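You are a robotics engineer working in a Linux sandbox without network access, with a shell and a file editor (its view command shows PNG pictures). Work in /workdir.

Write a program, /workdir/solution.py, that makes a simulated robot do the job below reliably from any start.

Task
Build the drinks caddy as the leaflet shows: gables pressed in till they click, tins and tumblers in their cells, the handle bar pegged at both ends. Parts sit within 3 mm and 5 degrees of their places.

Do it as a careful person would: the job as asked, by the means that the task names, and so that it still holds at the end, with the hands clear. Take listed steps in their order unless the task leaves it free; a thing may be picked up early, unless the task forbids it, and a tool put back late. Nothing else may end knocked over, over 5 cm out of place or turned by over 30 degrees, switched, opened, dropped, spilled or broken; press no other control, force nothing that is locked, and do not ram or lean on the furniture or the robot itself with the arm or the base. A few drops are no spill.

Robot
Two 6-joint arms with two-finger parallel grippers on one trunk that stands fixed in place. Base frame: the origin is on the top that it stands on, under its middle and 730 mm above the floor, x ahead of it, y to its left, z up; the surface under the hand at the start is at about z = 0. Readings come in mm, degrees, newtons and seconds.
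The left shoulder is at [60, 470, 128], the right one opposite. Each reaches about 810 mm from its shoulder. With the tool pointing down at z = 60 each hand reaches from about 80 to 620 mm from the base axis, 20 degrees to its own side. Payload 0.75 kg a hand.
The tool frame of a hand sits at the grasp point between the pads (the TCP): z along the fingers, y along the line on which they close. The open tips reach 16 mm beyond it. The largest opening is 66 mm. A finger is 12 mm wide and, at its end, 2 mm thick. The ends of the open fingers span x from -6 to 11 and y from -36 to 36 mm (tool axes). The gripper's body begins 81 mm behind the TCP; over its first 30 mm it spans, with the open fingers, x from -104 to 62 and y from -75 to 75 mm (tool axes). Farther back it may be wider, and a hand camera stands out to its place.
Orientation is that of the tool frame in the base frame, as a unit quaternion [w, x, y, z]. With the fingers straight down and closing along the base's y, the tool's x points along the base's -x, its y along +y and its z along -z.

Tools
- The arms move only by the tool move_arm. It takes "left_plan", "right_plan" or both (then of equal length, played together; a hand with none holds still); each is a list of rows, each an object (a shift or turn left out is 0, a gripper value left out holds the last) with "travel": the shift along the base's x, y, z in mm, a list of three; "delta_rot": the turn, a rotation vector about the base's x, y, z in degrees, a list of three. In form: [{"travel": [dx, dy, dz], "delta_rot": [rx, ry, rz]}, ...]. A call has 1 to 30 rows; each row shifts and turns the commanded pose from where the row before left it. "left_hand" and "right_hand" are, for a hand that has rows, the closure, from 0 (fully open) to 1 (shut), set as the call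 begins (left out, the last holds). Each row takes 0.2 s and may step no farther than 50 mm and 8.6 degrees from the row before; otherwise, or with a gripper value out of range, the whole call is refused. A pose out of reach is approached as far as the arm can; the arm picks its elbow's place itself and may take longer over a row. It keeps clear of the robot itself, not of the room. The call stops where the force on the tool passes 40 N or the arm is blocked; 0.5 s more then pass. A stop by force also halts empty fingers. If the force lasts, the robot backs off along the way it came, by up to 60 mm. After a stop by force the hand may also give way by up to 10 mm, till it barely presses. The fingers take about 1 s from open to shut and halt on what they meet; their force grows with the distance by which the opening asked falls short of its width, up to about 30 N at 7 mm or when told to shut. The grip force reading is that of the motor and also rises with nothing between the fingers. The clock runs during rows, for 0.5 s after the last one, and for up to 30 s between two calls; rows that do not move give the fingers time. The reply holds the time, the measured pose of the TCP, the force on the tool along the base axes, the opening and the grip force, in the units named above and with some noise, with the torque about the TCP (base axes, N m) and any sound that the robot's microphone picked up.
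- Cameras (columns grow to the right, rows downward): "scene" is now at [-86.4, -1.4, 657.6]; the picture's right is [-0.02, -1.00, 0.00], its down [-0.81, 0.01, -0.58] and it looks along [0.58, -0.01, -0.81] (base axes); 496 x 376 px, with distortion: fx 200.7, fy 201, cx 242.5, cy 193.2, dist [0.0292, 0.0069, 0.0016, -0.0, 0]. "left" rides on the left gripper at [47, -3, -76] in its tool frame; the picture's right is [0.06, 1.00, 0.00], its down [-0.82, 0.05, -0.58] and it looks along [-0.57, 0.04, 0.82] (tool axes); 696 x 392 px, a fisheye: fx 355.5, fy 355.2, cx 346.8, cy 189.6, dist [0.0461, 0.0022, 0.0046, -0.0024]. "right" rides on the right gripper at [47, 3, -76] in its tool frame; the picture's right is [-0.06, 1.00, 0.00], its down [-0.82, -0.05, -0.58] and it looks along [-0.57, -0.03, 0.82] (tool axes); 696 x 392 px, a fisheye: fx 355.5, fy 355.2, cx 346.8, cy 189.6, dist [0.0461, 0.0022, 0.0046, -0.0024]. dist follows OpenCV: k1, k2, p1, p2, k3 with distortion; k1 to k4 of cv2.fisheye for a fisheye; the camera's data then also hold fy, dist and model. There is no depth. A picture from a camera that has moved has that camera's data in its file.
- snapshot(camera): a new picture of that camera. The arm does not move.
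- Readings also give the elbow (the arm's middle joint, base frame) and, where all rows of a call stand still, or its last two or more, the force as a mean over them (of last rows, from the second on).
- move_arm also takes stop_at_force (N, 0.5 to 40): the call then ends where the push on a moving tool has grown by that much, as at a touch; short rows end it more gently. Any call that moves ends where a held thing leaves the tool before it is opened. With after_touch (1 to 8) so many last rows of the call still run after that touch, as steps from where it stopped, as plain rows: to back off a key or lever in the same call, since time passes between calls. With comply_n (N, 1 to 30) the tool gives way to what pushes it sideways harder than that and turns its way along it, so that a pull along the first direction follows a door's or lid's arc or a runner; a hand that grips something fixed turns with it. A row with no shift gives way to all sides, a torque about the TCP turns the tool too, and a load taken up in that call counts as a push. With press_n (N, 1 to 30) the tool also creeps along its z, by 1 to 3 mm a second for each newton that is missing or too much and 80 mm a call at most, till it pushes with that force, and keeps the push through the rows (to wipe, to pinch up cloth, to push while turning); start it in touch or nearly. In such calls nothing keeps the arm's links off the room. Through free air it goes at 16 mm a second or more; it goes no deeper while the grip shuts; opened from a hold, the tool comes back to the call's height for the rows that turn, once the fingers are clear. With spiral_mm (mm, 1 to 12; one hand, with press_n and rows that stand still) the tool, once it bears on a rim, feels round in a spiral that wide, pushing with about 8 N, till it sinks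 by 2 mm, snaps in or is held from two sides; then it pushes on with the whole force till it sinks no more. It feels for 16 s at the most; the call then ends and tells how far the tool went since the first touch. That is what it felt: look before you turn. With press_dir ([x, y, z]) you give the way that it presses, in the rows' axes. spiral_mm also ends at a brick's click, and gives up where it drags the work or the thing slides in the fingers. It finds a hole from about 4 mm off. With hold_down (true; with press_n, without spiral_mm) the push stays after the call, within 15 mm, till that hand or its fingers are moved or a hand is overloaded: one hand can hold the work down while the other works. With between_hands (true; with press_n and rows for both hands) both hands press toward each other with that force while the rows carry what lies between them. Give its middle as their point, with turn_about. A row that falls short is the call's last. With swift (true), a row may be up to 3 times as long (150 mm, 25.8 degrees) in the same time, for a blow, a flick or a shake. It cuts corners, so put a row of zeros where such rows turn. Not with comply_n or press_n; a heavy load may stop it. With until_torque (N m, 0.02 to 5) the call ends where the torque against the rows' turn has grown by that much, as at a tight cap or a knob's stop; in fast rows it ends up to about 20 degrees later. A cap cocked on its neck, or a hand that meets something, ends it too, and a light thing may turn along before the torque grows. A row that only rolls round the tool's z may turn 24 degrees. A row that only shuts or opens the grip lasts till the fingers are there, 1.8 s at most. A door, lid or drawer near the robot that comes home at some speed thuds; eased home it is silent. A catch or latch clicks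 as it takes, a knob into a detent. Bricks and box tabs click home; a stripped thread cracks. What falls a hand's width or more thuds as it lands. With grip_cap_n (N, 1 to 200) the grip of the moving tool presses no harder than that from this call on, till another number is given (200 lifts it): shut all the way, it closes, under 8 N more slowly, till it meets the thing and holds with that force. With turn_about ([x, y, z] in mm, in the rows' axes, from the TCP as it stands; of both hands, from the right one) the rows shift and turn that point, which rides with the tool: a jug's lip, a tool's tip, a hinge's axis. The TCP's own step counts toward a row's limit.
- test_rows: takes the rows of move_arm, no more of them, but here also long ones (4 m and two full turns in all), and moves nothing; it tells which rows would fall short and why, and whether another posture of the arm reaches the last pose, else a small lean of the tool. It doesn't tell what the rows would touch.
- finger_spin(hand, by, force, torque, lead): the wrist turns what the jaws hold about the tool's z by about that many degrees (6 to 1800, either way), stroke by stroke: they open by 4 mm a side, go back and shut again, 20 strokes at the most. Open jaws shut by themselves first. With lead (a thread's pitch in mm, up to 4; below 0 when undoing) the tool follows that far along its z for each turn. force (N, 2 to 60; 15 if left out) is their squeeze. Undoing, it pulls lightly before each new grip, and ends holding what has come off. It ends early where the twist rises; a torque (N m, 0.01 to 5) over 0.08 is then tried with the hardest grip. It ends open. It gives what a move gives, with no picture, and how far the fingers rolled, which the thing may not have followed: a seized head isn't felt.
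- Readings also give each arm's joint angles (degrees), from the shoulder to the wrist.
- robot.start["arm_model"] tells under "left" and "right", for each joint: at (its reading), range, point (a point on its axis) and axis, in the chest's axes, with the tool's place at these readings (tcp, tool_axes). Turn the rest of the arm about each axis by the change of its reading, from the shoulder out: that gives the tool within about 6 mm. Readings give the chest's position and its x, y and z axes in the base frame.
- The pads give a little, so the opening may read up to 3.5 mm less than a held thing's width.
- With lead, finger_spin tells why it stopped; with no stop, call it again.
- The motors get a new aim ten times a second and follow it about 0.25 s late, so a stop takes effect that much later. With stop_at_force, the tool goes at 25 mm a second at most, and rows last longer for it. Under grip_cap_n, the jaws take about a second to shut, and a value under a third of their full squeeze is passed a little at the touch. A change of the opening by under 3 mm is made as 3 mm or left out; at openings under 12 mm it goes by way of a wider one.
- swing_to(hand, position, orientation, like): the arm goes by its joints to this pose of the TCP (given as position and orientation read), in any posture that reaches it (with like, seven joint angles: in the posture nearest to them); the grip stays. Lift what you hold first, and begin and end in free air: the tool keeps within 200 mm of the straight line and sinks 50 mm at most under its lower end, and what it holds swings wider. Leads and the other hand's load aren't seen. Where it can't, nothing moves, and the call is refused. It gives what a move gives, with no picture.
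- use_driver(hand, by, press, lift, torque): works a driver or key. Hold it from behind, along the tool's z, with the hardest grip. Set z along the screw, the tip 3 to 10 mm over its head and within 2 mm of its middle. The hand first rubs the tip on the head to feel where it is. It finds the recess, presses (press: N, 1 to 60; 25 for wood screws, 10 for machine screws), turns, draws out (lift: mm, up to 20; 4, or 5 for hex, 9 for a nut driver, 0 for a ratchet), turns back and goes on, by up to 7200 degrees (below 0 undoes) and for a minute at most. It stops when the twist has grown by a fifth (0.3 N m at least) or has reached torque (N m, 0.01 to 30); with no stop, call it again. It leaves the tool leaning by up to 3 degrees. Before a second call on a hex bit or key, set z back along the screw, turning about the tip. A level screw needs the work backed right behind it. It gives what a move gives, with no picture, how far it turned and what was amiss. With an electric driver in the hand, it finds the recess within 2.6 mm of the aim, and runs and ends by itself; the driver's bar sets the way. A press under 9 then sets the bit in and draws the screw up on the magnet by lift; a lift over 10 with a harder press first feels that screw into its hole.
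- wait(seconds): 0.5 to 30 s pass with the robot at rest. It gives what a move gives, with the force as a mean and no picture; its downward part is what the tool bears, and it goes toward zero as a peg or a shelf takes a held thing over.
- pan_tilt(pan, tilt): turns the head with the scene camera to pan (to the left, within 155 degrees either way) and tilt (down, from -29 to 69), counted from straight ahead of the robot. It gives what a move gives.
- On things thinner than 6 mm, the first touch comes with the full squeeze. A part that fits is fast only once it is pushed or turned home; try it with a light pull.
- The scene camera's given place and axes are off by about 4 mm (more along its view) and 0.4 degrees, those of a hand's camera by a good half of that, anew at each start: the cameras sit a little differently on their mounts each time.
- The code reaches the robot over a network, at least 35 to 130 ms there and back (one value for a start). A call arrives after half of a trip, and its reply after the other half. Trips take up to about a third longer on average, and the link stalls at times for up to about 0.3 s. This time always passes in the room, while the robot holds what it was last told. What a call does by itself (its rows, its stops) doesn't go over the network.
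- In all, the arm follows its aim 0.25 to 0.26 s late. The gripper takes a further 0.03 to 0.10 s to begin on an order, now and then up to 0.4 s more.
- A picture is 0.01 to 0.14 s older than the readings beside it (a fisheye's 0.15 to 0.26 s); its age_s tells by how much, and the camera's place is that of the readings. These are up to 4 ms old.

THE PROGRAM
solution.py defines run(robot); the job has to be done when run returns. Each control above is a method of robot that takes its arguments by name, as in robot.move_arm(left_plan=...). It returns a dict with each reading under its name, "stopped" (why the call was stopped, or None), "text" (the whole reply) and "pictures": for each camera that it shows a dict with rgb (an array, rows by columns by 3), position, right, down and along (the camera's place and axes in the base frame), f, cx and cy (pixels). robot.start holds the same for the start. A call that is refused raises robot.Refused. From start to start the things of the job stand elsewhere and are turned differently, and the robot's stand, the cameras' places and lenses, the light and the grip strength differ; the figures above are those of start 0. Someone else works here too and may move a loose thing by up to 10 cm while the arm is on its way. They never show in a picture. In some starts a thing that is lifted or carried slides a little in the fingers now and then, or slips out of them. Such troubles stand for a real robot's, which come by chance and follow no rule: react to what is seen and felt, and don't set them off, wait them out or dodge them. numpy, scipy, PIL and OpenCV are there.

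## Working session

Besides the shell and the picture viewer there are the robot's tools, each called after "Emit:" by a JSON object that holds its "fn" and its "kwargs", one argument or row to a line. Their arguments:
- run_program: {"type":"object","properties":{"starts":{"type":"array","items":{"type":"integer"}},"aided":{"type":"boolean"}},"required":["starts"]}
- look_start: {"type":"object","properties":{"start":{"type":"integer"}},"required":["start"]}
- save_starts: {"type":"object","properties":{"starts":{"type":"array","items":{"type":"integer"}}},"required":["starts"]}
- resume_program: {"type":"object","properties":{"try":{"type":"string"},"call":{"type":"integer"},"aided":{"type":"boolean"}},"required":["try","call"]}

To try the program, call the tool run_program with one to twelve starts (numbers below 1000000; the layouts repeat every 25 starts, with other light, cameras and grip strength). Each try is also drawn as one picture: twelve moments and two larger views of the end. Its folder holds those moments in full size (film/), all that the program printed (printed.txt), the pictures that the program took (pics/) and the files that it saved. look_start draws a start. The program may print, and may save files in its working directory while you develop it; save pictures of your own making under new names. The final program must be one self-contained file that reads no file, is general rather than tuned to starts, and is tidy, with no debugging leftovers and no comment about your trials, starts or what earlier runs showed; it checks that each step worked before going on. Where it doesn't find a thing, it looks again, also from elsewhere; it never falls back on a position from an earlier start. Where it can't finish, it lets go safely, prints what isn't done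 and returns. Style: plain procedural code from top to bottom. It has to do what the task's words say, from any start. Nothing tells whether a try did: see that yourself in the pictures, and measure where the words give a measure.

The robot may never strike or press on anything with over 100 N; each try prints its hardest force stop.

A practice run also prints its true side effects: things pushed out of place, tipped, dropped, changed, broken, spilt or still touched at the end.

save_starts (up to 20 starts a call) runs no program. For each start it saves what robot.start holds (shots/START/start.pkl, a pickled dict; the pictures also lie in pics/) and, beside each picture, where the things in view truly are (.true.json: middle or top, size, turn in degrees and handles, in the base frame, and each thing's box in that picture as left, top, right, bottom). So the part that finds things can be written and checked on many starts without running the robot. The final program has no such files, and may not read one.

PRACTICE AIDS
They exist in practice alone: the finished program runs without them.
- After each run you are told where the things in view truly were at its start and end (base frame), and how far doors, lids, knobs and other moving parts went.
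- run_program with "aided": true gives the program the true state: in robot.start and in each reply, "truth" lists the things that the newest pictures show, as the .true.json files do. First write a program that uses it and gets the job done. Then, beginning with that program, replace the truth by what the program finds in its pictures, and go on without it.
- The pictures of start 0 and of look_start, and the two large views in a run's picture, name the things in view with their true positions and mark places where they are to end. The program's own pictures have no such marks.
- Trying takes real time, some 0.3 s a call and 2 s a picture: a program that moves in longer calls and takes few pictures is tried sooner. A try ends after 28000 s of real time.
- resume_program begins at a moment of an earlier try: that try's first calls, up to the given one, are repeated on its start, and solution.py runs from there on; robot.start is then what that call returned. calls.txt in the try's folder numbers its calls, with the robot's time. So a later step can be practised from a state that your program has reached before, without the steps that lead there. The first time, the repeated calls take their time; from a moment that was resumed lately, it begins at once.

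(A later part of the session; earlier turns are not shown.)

```bash
cd /workdir && cat src/h_measuring.py
```

```text
# ---------------------------------------------------------------- measuring with the hand cameras

PLAY = {"divider": [0.3, 0.3, 0.3, 1.2, 0.2, 0.2], "gable": [0.3, 0.3, 0.3, 1, 0.2, 0.2],
        "middle rail": [0.3, 0.3, 0.3, 0.5, 0.2, 0.1], "side rail": [0.3, 0.3, 0.3, 0.5, 0.2, 0.1],
        "bar": [0.7, 0.3, 0.3, 1, 0.1, 0.1], "peg": [0.5, 0.5, 1, 1, 1, 0]}
CAN_PLAY, RACK_PLAY = [1, 1, 0.3, 0.2, 0.2, 0], [3, 0.5, 0.3, 1.5, 0.2, 0.4]
SEEN, FOUND = 0.25, 0.35


def group_freedoms(job, base, doubt):
    """How a thing on the table, and each part that it carries, may be off. The parts start from their seats."""
    group = group_of(job, base)
    put_group(job, base, base.T)
    swing = 1.5 * math.degrees(doubt / norm(base.shape.high - base.shape.low))
    rise, tilt = max(1, 0.3 * doubt), 2 if base.kind == "peg" else max(0.2, 0.04 * doubt)
    if abs(wrap(lean(base.T), 90)) > 8:
        rise, tilt = doubt, swing
    middle = pose(apply(base.T, (base.shape.low + base.shape.high) / 2))
    whole = freedom([doubt, doubt, rise, tilt, tilt, swing * (lean(base.T) > 8 or base.kind not in CANS)], group, frame=middle)
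    return [whole] + [freedom(PLAY.get(part.kind, CAN_PLAY) if part.done else RACK_PLAY, [part]) for part in group[1:]]


def reaches_for(views, T, doubt):
    """How many pixels to either side of its expected place an edge is looked for, round by round."""
    grain = min(norm(T[:3, 3] - view.T[:3, 3]) / view.focus[0] for view in views)
    return int(min(30, max(6, 2.5 * doubt / grain))), 4, 3


def refine(job, base, views, doubt, tries=0):
    """Fits a thing and what it carries to pictures. The second picture's camera may be off against the first."""
    views = [Record(**dict(vars(view), screens=[Record(**vars(screen)) for screen in view.screens])) for view in views]
    freedoms = group_freedoms(job, base, doubt)
    freedoms += [freedom([2, 2, 2, 0.4, 0.4, 0.4], views=[view], frame=base.T) for view in views[1:]]
    return fit_widely(views, group_of(job, base), placed_bodies(job), freedoms, reaches_for(views, base.T, doubt), tries)


def note_seat(part):
    part.seat = inverse(part.base.T) @ part.T


def confirm(job, part, views, doubt):
    """Fits a thing to pictures, and looks round there unless it fits firmly. If it is not where it was, the step ends."""
    def worth(result):
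        return support(result, *group) + result.firmness

    base, before = part.base or part, part.T
    group, result = group_of(job, base), refine(job, base, views, doubt, tries=10)
    if base.kind in STANDING and (result.firmness < FIRM or support(result, *group) < FOUND):
        base.last_seen = base.T
        found = find_standing(job, base, views[:1], before[:3, 3] - 220, before[:3, 3] + 220)
        if found and worth(found := refine(job, base, views, 3, tries=10)) > worth(result) + 0.05:
            result = found
        for body, T in zip(group, result.poses):
            body.T = T
    for lost in (base, part):
        if support(result, *group_of(job, lost)) < FOUND:
            distrust(job, lost)
            raise Trouble(f"the {lost.kind} is gone from its place")
    if part.base:
        note_seat(part)
    if norm(gap(before, part.T)[:3]) > 15:
        raise Trouble(f"the {part.kind} is not where it was")


def check_caddy(job):
    """Makes sure with the head camera that the caddy stands about as it did."""
    before = job.floor.T
    result = refine(job, job.floor, [look(job, "scene")], 4)
    put_group(job, job.floor, before)
    if support(result, *group_of(job, job.floor)) < 0.45:
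        lose(job, job.floor)
        raise Trouble("the caddy is not where it was")


def goal(job, part, seat):
    """Where a part is to end. A peg goes where the bar's hole is."""
    T, bar = job.floor.T @ seat, parts_of(job, "bar")[0]
    if part.kind != "peg":
        return T
    planned = apply(job.floor.T, [np.sign(seat[0, 3]) * HOLE_SPOT, 0, HOLE_HEIGHT])
    return shifted(T, min(apply(bar.T, [[-HOLE_SPOT, 0, 0], [HOLE_SPOT, 0, 0]]) - planned, key=norm))


def is_seated(job, part, seat):
    off = inverse(goal(job, part, seat)) @ part.T
    askew = 0 if HANDLING[part.kind].round else abs(wrap(heading(off[:3, 0]), 180))
    return norm(off[:3, 3] * [1, 1, 0.6]) < (2.2 if part.kind in CANS else 2.5) and max(lean(off), askew) < 4.5


def offset(job, part, seat):
    """How far a part is short of its seat, and how far its leading end is off to the side."""
    way = HANDLING[part.kind].way
    T = inverse(goal(job, part, seat)) @ part.T
    end = -way * (-part.shape.corners @ way).max()
    off = apply(T, end) - end
    return off @ way, norm(off - (off @ way) * way)


def entered_seat(job, part):
    """The open seat, turned as a part is, through whose last opening that part has got; None if there is none."""
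    rules = HANDLING[part.kind]
    for seat in open_seats(job, part.kind):
        seat = min(seat @ rules.turns, key=lambda T: norm(gap(job.floor.T @ T, part.T)[3:]))
        short, aside = offset(job, part, seat)
        if abs(short) < rules.gates[-1] - 3 and aside < 8 and norm(gap(job.floor.T @ seat, part.T)[3:]) < 15:
            return seat
    return None


def shows_in_seat(job, part, views):
    """Measures a part that stands loose in the caddy; tells whether the pictures show it about there."""
    freedoms = [freedom(2.5 * np.array(PLAY.get(part.kind, CAN_PLAY)), [part])]
    freedoms += [freedom([1, 1, 1, 0.3, 0.3, 0.3], views=[view], frame=job.floor.T) for view in views[1:]]
    result = fit_widely(views, group_of(job, job.floor), placed_bodies(job), freedoms, reaches_for(views, part.T, 3), 3)
    return support(result, part) > (0.5 if part.kind == "peg" else SEEN)


def check_seats(job, parts, views):
    """Checks that parts are in their seats, with a closer look where there is doubt. Any other is to be set in again."""
    def measure(parts, views):
        confirm(job, job.floor, views, 3)
        if parts_of(job, "bar")[0].done:
            measure_bar(job, views)
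        return {id(part): shows_in_seat(job, part, views) for part in parts}

    shown = measure(parts, views)
    for part in [part for part in parts if not (shown[id(part)] and is_seated(job, part, part.seat))]:
        put_group(job, job.floor, job.floor.T)
        top = apply(part.T, (part.shape.high[2] - 15) * UP)
        if not measure([part], look_twice(job, top, (200, 250), part))[id(part)]:
            lose(job, part)
        elif not is_seated(job, part, part.seat):
            part.base, part.done = None, False
    for part in parts:
        if not part.done:
            raise Trouble(f"the {part.kind} is off its place")


def hidden_share(eye, points, bodies):
    distances = np.linalg.norm(points - eye, axis=1)
    return (cast(bodies, eye, unit(points - eye))[0] < distances - 2).mean()


def telling_viewpoints(job, arm, part, places, choices, cost, avoided=(), screens=()):
    """Free viewpoints that are cheap and from which little is hidden of a part at some places, the best first."""
    points = np.vstack([apply(T, part.shape.marks[::1 + len(part.shape.marks) // 50]) for T in places])
    others = [body for body in placed_bodies(job) if body is not part] + list(screens)
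    free = itertools.islice(free_viewpoints(job, arm, choices, cost, avoided), 40)
    return sorted(free, key=lambda choice: cost(choice) + 60 * hidden_share((choice.T @ arm.camera)[:3, 3], points, others))


def inspect(job, arm, part, near):
    """A slanting picture of a part, from a viewpoint near a posture of an arm or else from the other hand."""
    def cost(choice):
        slant = 0.7 if HANDLING[part.kind].round else abs(rz(choice.azimuth)[:, 0] @ part.T[:3, 1])
        steep = 15 * (abs(choice.dip - 57) > 10)
        return 0.3 * np.abs(choice.q - near).max() + 0.1 * choice.distance + 40 * abs(slant - 0.7) + steep

    def look_with(looker):
        choices = viewpoints(job, looker, apply(part.T, part.shape.marks).mean(0), (35, 50, 65, 80), (210, 250, 300))
        return look_from(job, looker, telling_viewpoints(job, looker, part, [part.T], choices, cost))

    other = job.arms[OTHER[arm.hand]]
    try:
        return look_with(arm)
    except NoWay:
        if other.holds:
            raise
    near = other.q
    return look_with(other)


def watch(job, arm, seat):
    """A picture from the other hand, brought to where it sees the held part's way in from the side and is clear of the arm."""
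    def cost(choice):
        across = abs(rz(choice.azimuth)[:, 0] @ tool(arm)[:3, 1])
        return 0.05 * effort(watcher, choice.q) + 0.15 * choice.distance + 50 * (1 - across) + 0.5 * abs(choice.dip - 35)

    watcher, part, rules = job.arms[OTHER[arm.hand]], arm.holds, HANDLING[arm.holds.kind]
    choices = viewpoints(job, watcher, apply(seat, rules.gates[-1] * rules.way), (20, 35, 50), (180, 220, 270, 330),
                         range(0, 360, 15))
    path = postures(arm, place_poses(part.kind, seat, arm.grip[None])[0, 0])
    avoided = [body for q in [(arm.q + path[0]) / 2, *path] for body in arm_bodies(arm, q)]
    try:
        choices = telling_viewpoints(job, watcher, part, [seat @ rules.arrival, seat], choices, cost, avoided, arm_bodies(arm, path[0]))
        return look_from(job, watcher, choices, travel)
    except NoWay:
        park(job, watcher)
        return look(job, watcher.hand)


def slip_freedom(arm, doubt):
    """How a held part may have slid between the pads; a small one turns more easily."""
    ease = np.clip(150 / norm(arm.holds.shape.high - arm.holds.shape.low), 1, 3)
    return freedom([doubt, 0.3, doubt, 0.7 * ease, doubt * ease, 0.7], [arm.holds], frame=tool(arm) @ pose(PAD))


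def measure_bar(job, views):
    """Measures how the bar lies in the gables' holes."""
    bar = parts_of(job, "bar")[0]
    fit_widely(views, [bar], placed_bodies(job), [freedom([2.5, 0.3, 0.3, 1, 0.1, 0.1], [bar])], (8, 4, 3), 6)
    bar.seat = shifted(bar.seat, gap(bar.seat, inverse(job.floor.T) @ bar.T)[:3] * [1, 0, 0])


def measure_hold(job, arm, doubt):
    """Measures the caddy and the held part against the hand that holds it, with both hand cameras."""
    part, group, views = arm.holds, group_of(job, job.floor), [look(job, arm.hand), look(job, OTHER[arm.hand])]
    caddy, before = job.floor.T, part.T
    freedoms = [slip_freedom(arm, doubt), freedom([3, 3, 3, 0.5, 0.5, 0.5], views=views[1:], frame=caddy)]
    freedoms += group_freedoms(job, job.floor, doubt)
    result = fit_widely(views, group + [part], placed_bodies(job), freedoms, (int(4 + 3 * doubt), 4, 3))
    if support(result, *group) < FOUND:
        part.T = before
        put_group(job, job.floor, caddy)
        raise Trouble("the caddy does not show where it should")
    shown, likeliest = support(result, part), part.T
    if shown < (0.55 if part.kind == "peg" else FOUND):
        part.T = before
        wider = support(fit_widely(views, [part], placed_bodies(job), [slip_freedom(arm, 7)], (24, 6, 4, 3), 20), part)
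        shown, part.T = (wider, part.T) if wider > shown + 0.1 else (shown, likeliest)
    if shown < SEEN:
        part.T = before
        raise Trouble(f"the {part.kind} does not show in the fingers")
    arm.grip = inverse(part.T) @ tool(arm)
    if part.kind == "peg":
        measure_bar(job, views)
    if norm(gap(before, part.T)[3:]) > 10:
        raise Trouble(f"the {part.kind} has turned in the fingers")


def measure_offer(job, giver, doubt):
    """Measures a held part against the hand that is to take it over."""
    part, views = giver.holds, [look(job, OTHER[giver.hand]), look(job, giver.hand)]
    freedoms = [slip_freedom(giver, doubt), freedom([2, 2, 2, 0.5, 0.5, 0.5], [part], views[1:], tool(giver))]
    result = fit_widely(views, [part], placed_bodies(job), freedoms, (int(8 + 4 * doubt), 4, 3))
    giver.grip = inverse(part.T) @ tool(giver)
    return result


# ---------------------------------------------------------------- searching with the hand cameras

SEARCH_PATTERN = [np.zeros(3)] + [rz(angle)[:, 0] * radius for radius, angles in (
    (130, (0, 120, 240, 60, 180, 300)), (250, range(0, 360, 30))) for angle in angles]


def rest_poses(part):
    """The ways in which a part comes to rest on the table; a peg also rests in its rack."""
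    turns = [np.eye(3), rx(86.7 if part.kind == "tumbler" else 90)] + [rx(180)] * HANDLING[part.kind].round
    poses = [pose(-(part.shape.corners @ R[2]).min() * UP, R) for R in turns]
    return poses + ([shifted(poses[0], 14 * UP), shifted(poses[1], 10 * UP)] if part.kind == "peg" else [])


def patches(job, view, part):
    """Spots on the table where a picture shows a patch that may be the part, and that nothing known explains."""
    image = colour_map(view, part.shape.colour, expected_sight(view, placed_bodies(job)))
    mask = ndimage.binary_opening(image > 0.1, iterations=1 + 2 * view.fisheye)
    _, _, stats, middles = cv2.connectedComponentsWithStats(np.uint8(mask))
    rays = rays_through(view, middles)
    distances = (25 - view.T[2, 3]) / np.minimum(rays[:, 2], -0.2)
    spots = view.T[:3, 3] + rays * distances[:, None]
    sizes = stats[:, cv2.CC_STAT_AREA] * (distances / view.focus[0]) ** 2 / np.sort(part.shape.high - part.shape.low)[1:].prod()
    on_table = (spots[:, 0] > 0) & (spots[:, :2] @ WALL_WAYS.T < job.walls).all(1) & (rays[:, 2] < -0.3)
    return list(spots[1:][(on_table & (sizes > 0.08) & (sizes < 2))[1:]])


def look_down(job, spot, distances, part=None, away_from=None):
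    """A picture of a spot from above, in which a part there shows; if another is given, from well apart from that one."""
    free = [arm for arm in job.arms.values() if not arm.holds]
    arm = job.arms[away_from.camera] if away_from else min(free, key=lambda arm: norm(spot - SHOULDER[arm.hand]))

    def cost(choice):
        apart = norm((choice.T @ arm.camera)[:3, 3] - away_from.T[:3, 3]) if away_from else 160
        return 0.1 * effort(arm, choice.q) + 0.3 * abs(apart - 160) + 0.5 * abs(choice.dip - (50 if part else 70))

    choices = viewpoints(job, arm, spot, (45, 58, 70, 85), distances)
    return look_from(job, arm, telling_viewpoints(job, arm, part, [part.T], choices, cost) if part
                     else free_viewpoints(job, arm, choices, cost))


def look_twice(job, spot, distances, part=None):
    first = look_down(job, spot, distances, part)
    return [first, look_down(job, spot, distances + (distances[-1] + 50,), part, first)]


def measure_rack(job, views):
    """Measures the rack of the rails and pegs anew, if the pictures show it."""
    rack, before = job.racks[1], job.racks[1].T
    if support(refine(job, rack, views, 4), *group_of(job, rack)) < SEEN:
        put_group(job, rack, before)


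def sunk_share(job, part):
    """How much of a part's core would lie in the table or in other things; what sticks out below it may be in a hole."""
    core = part.shape.marks[part.shape.marks[:, 2] > (0 if lean(part.T) < 12 else -np.inf)]
    points = apply(part.T, (core + core.mean(0)) / 2)
    depths = [depth_in(body.shape, apply(inverse(body.T), points)) for body in fixed_obstacles(job, [part])]
    return (np.min(depths + [above_ground(job, points)], axis=0) < -2).mean()


def find_in_views(job, part, views, spot):
    """Looks for a part in pictures of a spot: lying anyhow, where it was before, or in a seat. Tells whether it is there."""
    radius = 25 + norm(part.shape.high - part.shape.low) / 2
    low, high = [*(spot[:2] - radius), 0], [*(spot[:2] + radius), 20 + radius]
    seats = open_seats(job, part.kind) if next_kind(job) == part.kind else []
    guesses = [part.came_from, part.last_seen] + [goal(job, part, seat) for seat in seats]
    if part.kind == "peg" and job.racks[1].T is not None:
        measure_rack(job, views)
        guesses += [job.racks[1].T @ pose([x, 50, 40]) for x in (-30, 30)]
    known, found = placed_bodies(job), []
    guesses = [T for T in guesses if T is not None and norm(T[:2, 3] - spot[:2]) < radius]
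    guesses += [T @ rest for rest in rest_poses(part) for T, _ in hunt(views, [new_body(part.kind, rest)], low, high, known)]
    askew = [T for T, _ in hunt(views, [new_body(part.kind, np.eye(4))], low, high, known, resting=False, count=3)]
    part.base = None
    for number, part.T in enumerate(guesses + askew):
        refine(job, part, views, 4, tries=3)
        result = refine(job, part, views, 2)
        doubt = sunk_share(job, part) + 0.08 * (number >= len(guesses)) + 0.1 * misses_near(job, part.kind, part.T)
        found.append((support(result, part) + 0.3 * result.firmness - doubt, part.T))
    best = max(found, key=lambda item: item[0], default=(0, None))
    part.T = best[1] if best[0] > 0.5 else None
    return part.T is not None


def look_closely(job, part, spot):
    """Looks for a part in two close pictures of a spot; tells whether it is there."""
    with contextlib.suppress(NoWay):
        views = look_twice(job, spot * [1, 1, 0] + 25 * UP, (210, 260) if part.kind == "peg" else (280, 330))
        return find_in_views(job, part, views, spot)
    return False


def search(job, parts, middle, looks, views=()):
    """Looks round a spot, ever farther out, and closely at each patch that may be one of some like parts."""
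    def pictures():
        yield from views
        for step in SEARCH_PATTERN[:looks]:
            with contextlib.suppress(NoWay):
                yield look_down(job, (middle + step) * [1, 1, 0] + 20 * UP, (300, 360))

    missing, checked = [part for part in parts if part.T is None], []
    for view in pictures() if missing else ():
        for spot in sorted(patches(job, view, missing[0]), key=lambda spot: norm(spot - middle))[:4]:
            if all(norm(spot - other) > 25 for other in checked) and norm(spot - middle) < 150 + 15 * looks:
                checked.append(spot)
                if look_closely(job, missing[0], spot):
                    checked[-1] = missing.pop(0).T[:3, 3]
            if not missing:
                return
```

```bash
cd /workdir && cat src/c_vision.py
```

```text
# ---------------------------------------------------------------- pictures

def project(view, points):
    """Pixels of points in the base frame."""
    x, y, z = np.moveaxis((points - view.T[:3, 3]) @ view.T[:3, :3], -1, 0)
    k = view.dist
    if view.fisheye:
        r = np.hypot(x, y) + 1e-9
        t = np.arctan2(r, z)
        scale = t * np.polyval([k[3], k[2], k[1], k[0], 1], t * t) / r
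        a, b = x * scale, y * scale
    else:
        x, y = (x / np.maximum(z, 1)).clip(-2, 2), (y / np.maximum(z, 1)).clip(-2, 2)
        rr = x * x + y * y
        scale = np.polyval([k[4], k[1], k[0], 1], rr)
        a = x * scale + 2 * k[2] * x * y + k[3] * (rr + 2 * x * x)
        b = y * scale + 2 * k[3] * x * y + k[2] * (rr + 2 * y * y)
    return np.stack([a, b], -1) * view.focus + view.centre


def rays_through(view, pixels):
    K = np.array([[view.focus[0], 0, view.centre[0]], [0, view.focus[1], view.centre[1]], [0, 0, 1]])
    undistort = cv2.fisheye.undistortPoints if view.fisheye else cv2.undistortPoints
    flat = undistort(np.asarray(pixels, float).reshape(-1, 1, 2), K, view.dist)[:, 0]
    return unit(np.c_[flat, np.ones(len(flat))]) @ view.T[:3, :3].T


def given_pose(picture):
    u, _, v = np.linalg.svd(np.array([picture["right"], picture["down"], picture["along"]]).T)
    return pose(picture["position"], u @ v)


def new_view(camera, picture, T, screens):
    """A picture with its camera's pose and the parts of the robot that screen things in it."""
    return Record(camera=camera, T=T, screens=screens, rgb=picture["rgb"].astype(np.float32),
                  focus=np.array([picture["f"], picture["fy"]]), centre=np.array([picture["cx"], picture["cy"]]),
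                  dist=np.array(picture["dist"], float), fisheye=picture["model"] == "fisheye")


def in_picture(view, pixels, border=0):
    return ((pixels > border) & (pixels < np.array(view.rgb.shape[1::-1]) - 1 - border)).all(-1)


def sample(image, pixels):
    flat = pixels.reshape(len(pixels), -1, 2).astype(np.float32)
    values = cv2.remap(image, flat, None, cv2.INTER_LINEAR, borderMode=cv2.BORDER_REPLICATE)
    return values.reshape(pixels.shape[:-1] + image.shape[2:])


def hue_of(rgb):
    """Red and blue against green, which shade leaves about the same."""
    logs = np.log(rgb + 6)
    return logs[..., ::2] - logs[..., 1:2]


HUES = {"table": (-0.23, -0.07), "wood": (0.13, -0.44), "brown": (0.34, -0.56), "peg": (0.33, -0.54),
        "red": (0.9, -0.2), "blue": (-0.5, 0.36), "orange": (0.6, -0.95), "yellow": (0.06, -1.3), "purple": (0.5, 0.66)}
LOOK_ALIKES = {"wood": ("brown", "peg"), "brown": ("wood", "peg", "orange"), "peg": ("brown", "orange"),
               "steel": ("orange", "yellow", "purple"), "dark steel": ("steel", "orange", "yellow", "purple")}
GLOSSY = {"steel": 0.6, "orange": 0, "yellow": 0, "purple": 0}  # their rims mirror; so much counts with any colour


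def likeness(rgb, colour):
    """From 0 to 1: how well pixels agree with a material."""
    if colour == "black":
        return 1 / (1 + (rgb[..., 1] / 50) ** 4)
    if colour == "dark steel":
        return likeness(rgb, "steel") / (1 + (rgb[..., 1] / 95) ** 6)
    if colour == "steel":
        tolerance = 0.06 + 0.16 / (1 + (rgb[..., 1:2] / 60) ** 8)
        return 1 / (1 + ((((hue_of(rgb) - (-0.02, 0.03)) / tolerance) ** 2).sum(-1) / 4) ** 2)
    usual = np.array(HUES[colour])
    size, way = norm(usual), unit(usual)
    miss = hue_of(rgb) - usual
    along = miss @ way
    spread = (along / np.where(along > 0, 0.4 * size, 0.24 * size)) ** 2
    spread += (miss @ [-way[1], way[0]] / (0.04 + 0.07 * size)) ** 2
    if colour == "peg":
        spread += (np.minimum(0, miss @ [1, 0.35]) / 0.033) ** 2 + (30 / (rgb[..., 1] + 1)) ** 4
    return 1 / (1 + (spread / 4) ** 2)


def table_gains(view, bodies):
    """The gains that give the bare table its usual hue; None where too little of it shows."""
    height, width = view.rgb.shape[:2]
    pixels = np.stack(np.meshgrid(np.arange(6, width, 12), np.arange(6, height, 12)), -1).reshape(-1, 2)
    rays = rays_through(view, pixels)
    ground = view.T[:3, 3] - rays * view.T[2, 3] / np.minimum(rays[:, 2:], -1e-3)
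    rgb = sample(cv2.blur(view.rgb, (5, 5)), pixels)
    bare = (ground[:, 0] > 60) & (ground[:, 0] < 500) & (np.abs(ground[:, 1]) < 420)
    bare &= (cast(bodies + view.screens, view.T[:3, 3], rays)[1] < 0) & (rgb[:, 1] > 55) & (rgb[:, 1] < 230)
    bare &= np.linalg.norm(hue_of(rgb) - HUES["table"], axis=1) < 0.22
    if bare.sum() < 40:
        return None
    red, blue = np.exp(1.06 * (HUES["table"] - np.median(hue_of(rgb[bare]), axis=0)))
    return np.array([red, 1, blue], np.float32) * 120 / np.median(rgb[bare, 1])


# ---------------------------------------------------------------- fitting shapes to edges

FIRM = 0.35


def freedom(spread, bodies=(), views=(), frame=None):
    """A way in which some bodies and cameras may be off together: three shifts and three turns in a frame."""
    frame = (list(bodies) + list(views))[0].T if frame is None else frame
    return Record(spread=np.array(spread, float), bodies=list(bodies), views=list(views), frame=frame.copy())


def among(thing, things):
    return any(thing is other for other in things)


def visible_marks(view, body, scene):
    """The body's edge marks that should show in a picture, and what should lie on their two sides."""
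    shape, R, eye = body.shape, body.T[:3, :3], view.T[:3, 3]
    points = apply(body.T, shape.marks)
    distance = np.linalg.norm(points - eye, axis=1)
    sight = (points - eye) / distance[:, None]
    one, two = shape.one @ R.T, shape.two @ R.T
    front_one, front_two = (one * sight).sum(1) < 0, (two * sight).sum(1) < 0
    across = np.cross(sight, shape.along @ R.T)
    pixels = project(view, points)
    outline_only = ((one * two).sum(1) > 0.9) | (shape.colour == "steel")
    keep = np.where(outline_only, front_one != front_two, front_one | front_two)
    keep &= in_picture(view, pixels, 4) & (np.linalg.norm(across, axis=1) > 0.25) & (sight @ view.T[:3, 2] > 0.3)
    keep = np.flatnonzero(keep)
    keep = keep[np.unique(pixels[keep] // 3, axis=0, return_index=True)[1]]
    if len(keep) < 3:
        return None
    points, distance, sight, across = points[keep], distance[keep], sight[keep], unit(across[keep])
    across *= np.sign((across * (one + two)[keep]).sum(1))[:, None]
    aside = across * 1.2 / view.focus[0]
    reach, met, normals = cast(scene, eye, unit(np.vstack([sight - aside, sight + aside])))
    reach, met, normals = reach.reshape(2, -1), met.reshape(2, -1), normals.reshape(2, -1, 3)
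    colours = np.array([other.shape.colour for other in scene] + ["table"])[met]
    flush = (colours[0] == colours[1]) & ((normals[0] * normals[1]).sum(1) > 0.95) & (np.abs(reach[0] - reach[1]) < 4)
    keep = (met[0] == [other is body for other in scene].index(True)) & ~flush
    keep &= (reach.min(0) > distance - 3 - 0.03 * distance) & ((colours[1] != "dark") | (reach[1] > distance + 5))
    if keep.sum() < 3:
        return None
    return Record(view=view, body=body, points=points[keep], across=across[keep] * distance[keep, None] / view.focus[0],
                  along=np.cross(sight, across)[keep] * distance[keep, None] / view.focus[0],
                  same=(colours[0] == colours[1])[keep], lit=(normals[0, :, 2] - normals[1, :, 2])[keep])


def find_edges(marks, reach):
    """Adds to each mark the three likeliest edges on a line across it: offsets in pixels, and weights."""
    view, colour = marks.view, marks.body.shape.colour
    pixels = project(view, marks.points)
    tangent = unit(project(view, marks.points + marks.along) - pixels)
    marks.normal = tangent[:, ::-1] * [1, -1]
    marks.normal *= np.sign((marks.normal * (project(view, marks.points + marks.across) - pixels)).sum(1))[:, None]
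    offsets = np.arange(-reach - 3, reach + 3.1, 0.5)
    lines = pixels[:, None] + marks.normal[:, None] * offsets[:, None]
    rgb = np.mean([sample(view.rgb, lines + k * tangent[:, None]) for k in (-1.2, 0, 1.2)], axis=0)
    slope = np.linalg.norm(ndimage.gaussian_filter1d(rgb, 1.3, axis=1, order=1), axis=2)
    before, here, after = slope[:, 4:-6], slope[:, 5:-5], slope[:, 6:-4]
    inner, outer = rgb[:, 1:-9], rgb[:, 9:-1]
    contrast = here / (12 + (inner + outer).mean(2) / 2)
    weights = ((here > before) & (here >= after)) * contrast ** 2 / (contrast ** 2 + 0.04 ** 2)
    brighter = np.tanh(5 * np.log((inner.sum(2) + 20) / (outer.sum(2) + 20)))
    shading = 0.5 + 0.5 * brighter * np.tanh(3 * marks.lit + 0.6)[:, None]
    own = likeness(rgb, colour)
    inside = own[:, 1:-9]
    if colour in GLOSSY:
        inside = np.maximum(GLOSSY[colour], 0.7 * ndimage.maximum_filter1d(inside, 7, origin=3) + 0.3 * inside)
    elif colour == "peg":
        shaded = likeness(rgb, "wood")
        inside = np.maximum(inside, 0.7 * shaded[:, 1:-9] * (1 - shaded[:, 9:-1]))
    weights *= (0.03 + inside) * np.where(marks.same[:, None], shading, 1 - (0.7 if colour == "steel" else 0.9) * own[:, 9:-1])
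    weights *= in_picture(view, lines[:, 5:-5], 2)
    best = np.argsort(-weights, axis=1)[:, :3]
    fine = offsets[5:-5] + (0.25 * (before - after) / np.minimum(before - 2 * here + after, -1e-6)).clip(-0.3, 0.3)
    marks.offsets, marks.weights = np.take_along_axis(fine, best, 1), np.take_along_axis(weights, best, 1)
    return marks


def edge_slopes(marks, freedoms):
    """How many pixels each mark moves across its edge for each usual error of the freedoms."""
    pixels = project(marks.view, marks.points)
    pull = np.stack([((project(marks.view, marks.points + 0.1 * axis) - pixels) * marks.normal).sum(1) * 10
                     for axis in np.eye(3)], 1)
    blocks = []
    for free in freedoms:
        R, sign = free.frame[:3, :3], among(marks.body, free.bodies) - among(marks.view, free.views)
        lever = np.radians(np.cross(marks.points - free.frame[:3, 3], pull))
        blocks.append(sign * np.hstack([pull @ R, lever @ R]) * free.spread)
    return np.hstack(blocks)


def best_step(slopes, offsets, weights, so_far, reach):
    """The errors that lay most marks on edges, and the information on them."""
    def shares(x, blur):
        miss = offsets - (x @ slopes.T)[..., None]
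        return weights * np.exp(-0.5 * (miss / blur) ** 2)

    def merit(x, blur):
        return 0.3 * np.log(0.1 + shares(x, blur).sum(-1)).sum(-1) - 0.5 * ((x + so_far) ** 2).sum(-1)

    def climb(x, blurs):
        for blur in blurs:
            share = shares(x, blur)
            share /= 0.1 + share.sum(1, keepdims=True)
            scale = 0.3 / blur ** 2
            information = scale * (slopes.T * share.sum(1)) @ slopes + np.eye(len(x))
            x = np.linalg.solve(information, scale * slopes.T @ (share * offsets).sum(1) - so_far)
        return x, information

    blurs = list(np.geomspace(max(reach / 4, 1), 0.6, 7)) + [0.6] * 2
    starts = [np.zeros(len(so_far))]
    if reach > 5:
        ways = np.linalg.svd(slopes, full_matrices=False)
        spans = np.minimum(1.3, 0.45 * reach * math.sqrt(len(slopes)) / (ways.S[:4] + 1e-9))
        tries = np.random.default_rng(0).normal(size=(400, len(spans))) * spans @ ways.Vh[:4]
        starts += list(tries[np.argsort(-merit(tries, blurs[0]))[:8]])
    return max((climb(x, blurs) for x in starts), key=lambda found: merit(found[0], 0.8))


def riders(free):
    return free.bodies + free.views + [screen for view in free.views for screen in view.screens]


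def displace(free, errors):
    change = free.frame @ twist(errors * free.spread) @ inverse(free.frame)
    for thing in riders(free):
        thing.T = change @ thing.T
    free.frame = change @ free.frame


def fit(views, bodies, scene, freedoms, reaches, start=np.zeros(6)):
    """Moves bodies and cameras, within the freedoms, till the edges agree with the pictures.

    It begins with some errors in the first freedom."""
    freedoms = [Record(**vars(free)) for free in freedoms]
    so_far, information, found = np.pad(start, (0, 6 * len(freedoms) - 6)), np.eye(6 * len(freedoms)), []
    displace(freedoms[0], start)
    for reach in reaches:
        found = [visible_marks(view, body, scene + view.screens) for view in views for body in bodies]
        found = [find_edges(marks, reach) for marks in found if marks]
        if not found:
            break
        for marks in found:
            marks.slopes = edge_slopes(marks, freedoms)
        step, information = best_step(*(np.vstack([getattr(marks, name) for marks in found])
                                        for name in ("slopes", "offsets", "weights")), so_far, reach)
        so_far += step
        for marks in found:
            marks.hits = ((np.abs(marks.offsets - (marks.slopes @ step)[:, None]) < 1.1) & (marks.weights > 0.15)).any(1)
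        for free, errors in zip(freedoms, step.reshape(-1, 6)):
            displace(free, errors)
    return Record(marks=found, information=information, errors=so_far.reshape(-1, 6))


def support(result, *bodies):
    """The share of some bodies' expected edges that the pictures showed."""
    hits = [marks.hits for marks in result.marks if among(marks.body, bodies)]
    return sum(hit.sum() for hit in hits) / (sum(len(hit) for hit in hits) + 5)


def firmness(result, bodies):
    """The support of just those edges that hold the first freedom in its worst direction."""
    shown, expected = np.zeros((6, 6)), np.zeros((6, 6))
    for marks in result.marks:
        if among(marks.body, bodies):
            slopes = marks.slopes[:, :6]
            shown += slopes[marks.hits].T @ slopes[marks.hits]
            expected += slopes.T @ slopes
    slack = (1e-3 * np.trace(expected) + 1e-9) * np.eye(6)
    return np.linalg.eigvals(np.linalg.solve(expected + slack, shown + slack * support(result, *bodies))).real.min()


def fit_widely(views, bodies, scene, freedoms, reaches, tries=10):
    """The best of some fits, each begun with what the first freedom moves somewhere else; a firm one is the last."""
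    things, judged = [thing for free in freedoms for thing in riders(free)], freedoms[0].bodies
    starts, results = [thing.T for thing in things], []
    for errors in np.vstack([np.zeros(6), 2 * np.random.default_rng(5).normal(size=(tries, 6))]):
        for thing, T in zip(things, starts):
            thing.T = T
        result = fit(views, bodies, scene, freedoms, reaches, errors * (freedoms[0].spread > 1.2))
        result.firmness, result.poses = firmness(result, judged), [thing.T for thing in things]
        results.append(result)
        if result.firmness > FIRM:
            break
    best = max(results, key=lambda result: support(result, *judged) + 0.5 * result.firmness
               + 0.03 * (result is results[0]) - 0.003 * norm(result.errors[0]) ** 2)
    for thing, T in zip(things, best.poses):
        thing.T = T
    return best


# ---------------------------------------------------------------- searching by colour

def expected_sight(view, bodies, step=3):
    """Per pixel: how far away those bodies or the robot show, and the colour that they have there."""
    height, width = view.rgb.shape[:2]
    pixels = np.stack(np.meshgrid(np.arange(0, width, step), np.arange(0, height, step)), -1) + (step - 1) / 2
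    reach, met, _ = cast(bodies + view.screens, view.T[:3, 3], rays_through(view, pixels))
    colours = np.array([body.shape.colour for body in bodies + view.screens] + ["table"])[met]
    depth, colours = (layer.reshape(pixels.shape[:2]).repeat(step, 0).repeat(step, 1)[:height, :width]
                      for layer in (reach.astype(np.float32), colours))
    return Record(depth=depth, colours=colours)


def colour_map(view, colour, expected):
    """Per pixel: above zero for the colour, below for any other, and zero where nothing can be told."""
    image = (likeness(cv2.GaussianBlur(view.rgb, (0, 0), 0.7 + 0.5 * view.fisheye), colour) - 0.4).astype(np.float32)
    explained = np.isin(expected.colours, ["dark", colour, *LOOK_ALIKES.get(colour, ())])
    image[explained] = image[[0, -1]] = image[:, [0, -1]] = 0
    return image


def agreement(view, image, depth, marks, poses, width):
    """For each pose: how well marks have their colour on the inside and, on the outline, not on the outside."""
    points, along, one, two = (np.einsum("nij,mj->nmi", poses[:, :3, :3], part) for part in marks)
    points = points + poses[:, None, :3, 3]
    sight = points - view.T[:3, 3]
    across = np.cross(sight, along)
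    across = unit(across * np.sign((across * (one + two)).sum(-1, keepdims=True)))
    outline = (one * sight).sum(-1) * (two * sight).sum(-1) < 0
    inside = project(view, points - np.where(outline[..., None], across * width, (one + two) * 1.5))
    shown = np.linalg.norm(sight, axis=-1) < sample(depth, inside) + 8
    inner, outer = sample(image, inside) * shown, sample(image, project(view, points + across * width)) * shown
    return inner.mean(1) - 0.7 * (outer * outline).sum(1) / (outline.sum(1) + 2)


def hunt(views, parts, low, high, known=(), resting=True, count=1):
    """Poses, best first and with their merits, at which a group of parts would explain the pictures.

    The parts are bodies posed in the group's frame; low and high bound the space that is searched.
    A resting group stands on the table; any other may lie anyhow."""
    random = np.random.default_rng(1)
    sights = [expected_sight(view, list(known)) for view in views]
    layers = []
    for colour in dict.fromkeys(part.shape.colour for part in parts):
        marks = np.hstack([[apply(part.T, part.shape.marks)]
                           + [way @ part.T[:3, :3].T for way in (part.shape.along, part.shape.one, part.shape.two)]
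                           for part in parts if part.shape.colour == colour])
        layers.append((marks[:, random.permutation(marks.shape[1])[:130]],
                       [colour_map(view, colour, sight) for view, sight in zip(views, sights)]))
    marks, images = layers[0]
    size = norm(np.ptp(marks[0], axis=0))
    spots = random.uniform(low, high, (300, 200, 3))
    votes = np.array([sample(image, project(view, spots)) for view, image in zip(views, images)])
    seeds = spots[(votes.min(0) > -0.1) & (votes.sum(0) > 0.15 * min(2, len(views)))]
    if not len(seeds):
        return []

    def merits(poses, blur):
        total = 0
        for layer_marks, layer_images in layers:
            for view, image, sight in zip(views, layer_images, sights):
                grain = norm(poses[0, :3, 3] - view.T[:3, 3]) / view.focus[0]
                soft = cv2.GaussianBlur(image, (0, 0), max(0.3, blur / grain))
                total = total + agreement(view, soft, sight.depth, layer_marks, poses, max(2.5, grain, blur))
        return total / len(layers) / len(views)

    free = np.array([1, 1, 0, 0, 0, 1] if resting else [1] * 6)
    poses = np.tile(np.eye(4), (4000 if size > 200 else 1200, 1, 1))
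    poses[:, :3, :3] = Rotation.from_rotvec(random.uniform(-math.pi, math.pi, (len(poses), 3)) * free[3:]).as_matrix()
    anchors = np.einsum("nij,nj->ni", poses[:, :3, :3], random.choice(marks[0], len(poses)))
    poses[:, :3, 3] = (random.choice(seeds, len(poses)) - anchors) * free[:3]
    lever = 0.35 * size * (size > 200)
    scores = merits(poses, size / 30)
    for stride, kept in zip(np.geomspace(0.1, 0.008, 9), (60, 50, 40, 30, 24, 18, 14, 12, 12)):
        poses = poses[apart(poses, scores, size * (stride if count == 1 else 0.3), lever)[:kept]].repeat(16, 0)
        steps = random.normal(size=(len(poses), 6)) * free * stride * (np.arange(len(poses)) % 16 > 0)[:, None]
        poses[:, :3, :3] = Rotation.from_rotvec(steps[:, 3:] * 2.5).as_matrix() @ poses[:, :3, :3]
        poses[:, :3, 3] += steps[:, :3] * size
        scores = merits(poses, size * stride / 3)
    return [(poses[i], scores[i]) for i in apart(poses, scores, size / 3, lever)[:count]]


def apart(poses, scores, distance, lever):
    """The numbers of the best poses, leaving out those near a better one; a turn counts by the lever."""
    spots = np.hstack([poses[:, :3, 3], lever * poses[:, :3, 0]])
    left, chosen = np.argsort(-scores), []
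    while len(left) and len(chosen) < 60:
        chosen.append(left[0])
        left = left[np.linalg.norm(spots[left] - spots[left[0]], axis=1) > distance]
    return chosen
```

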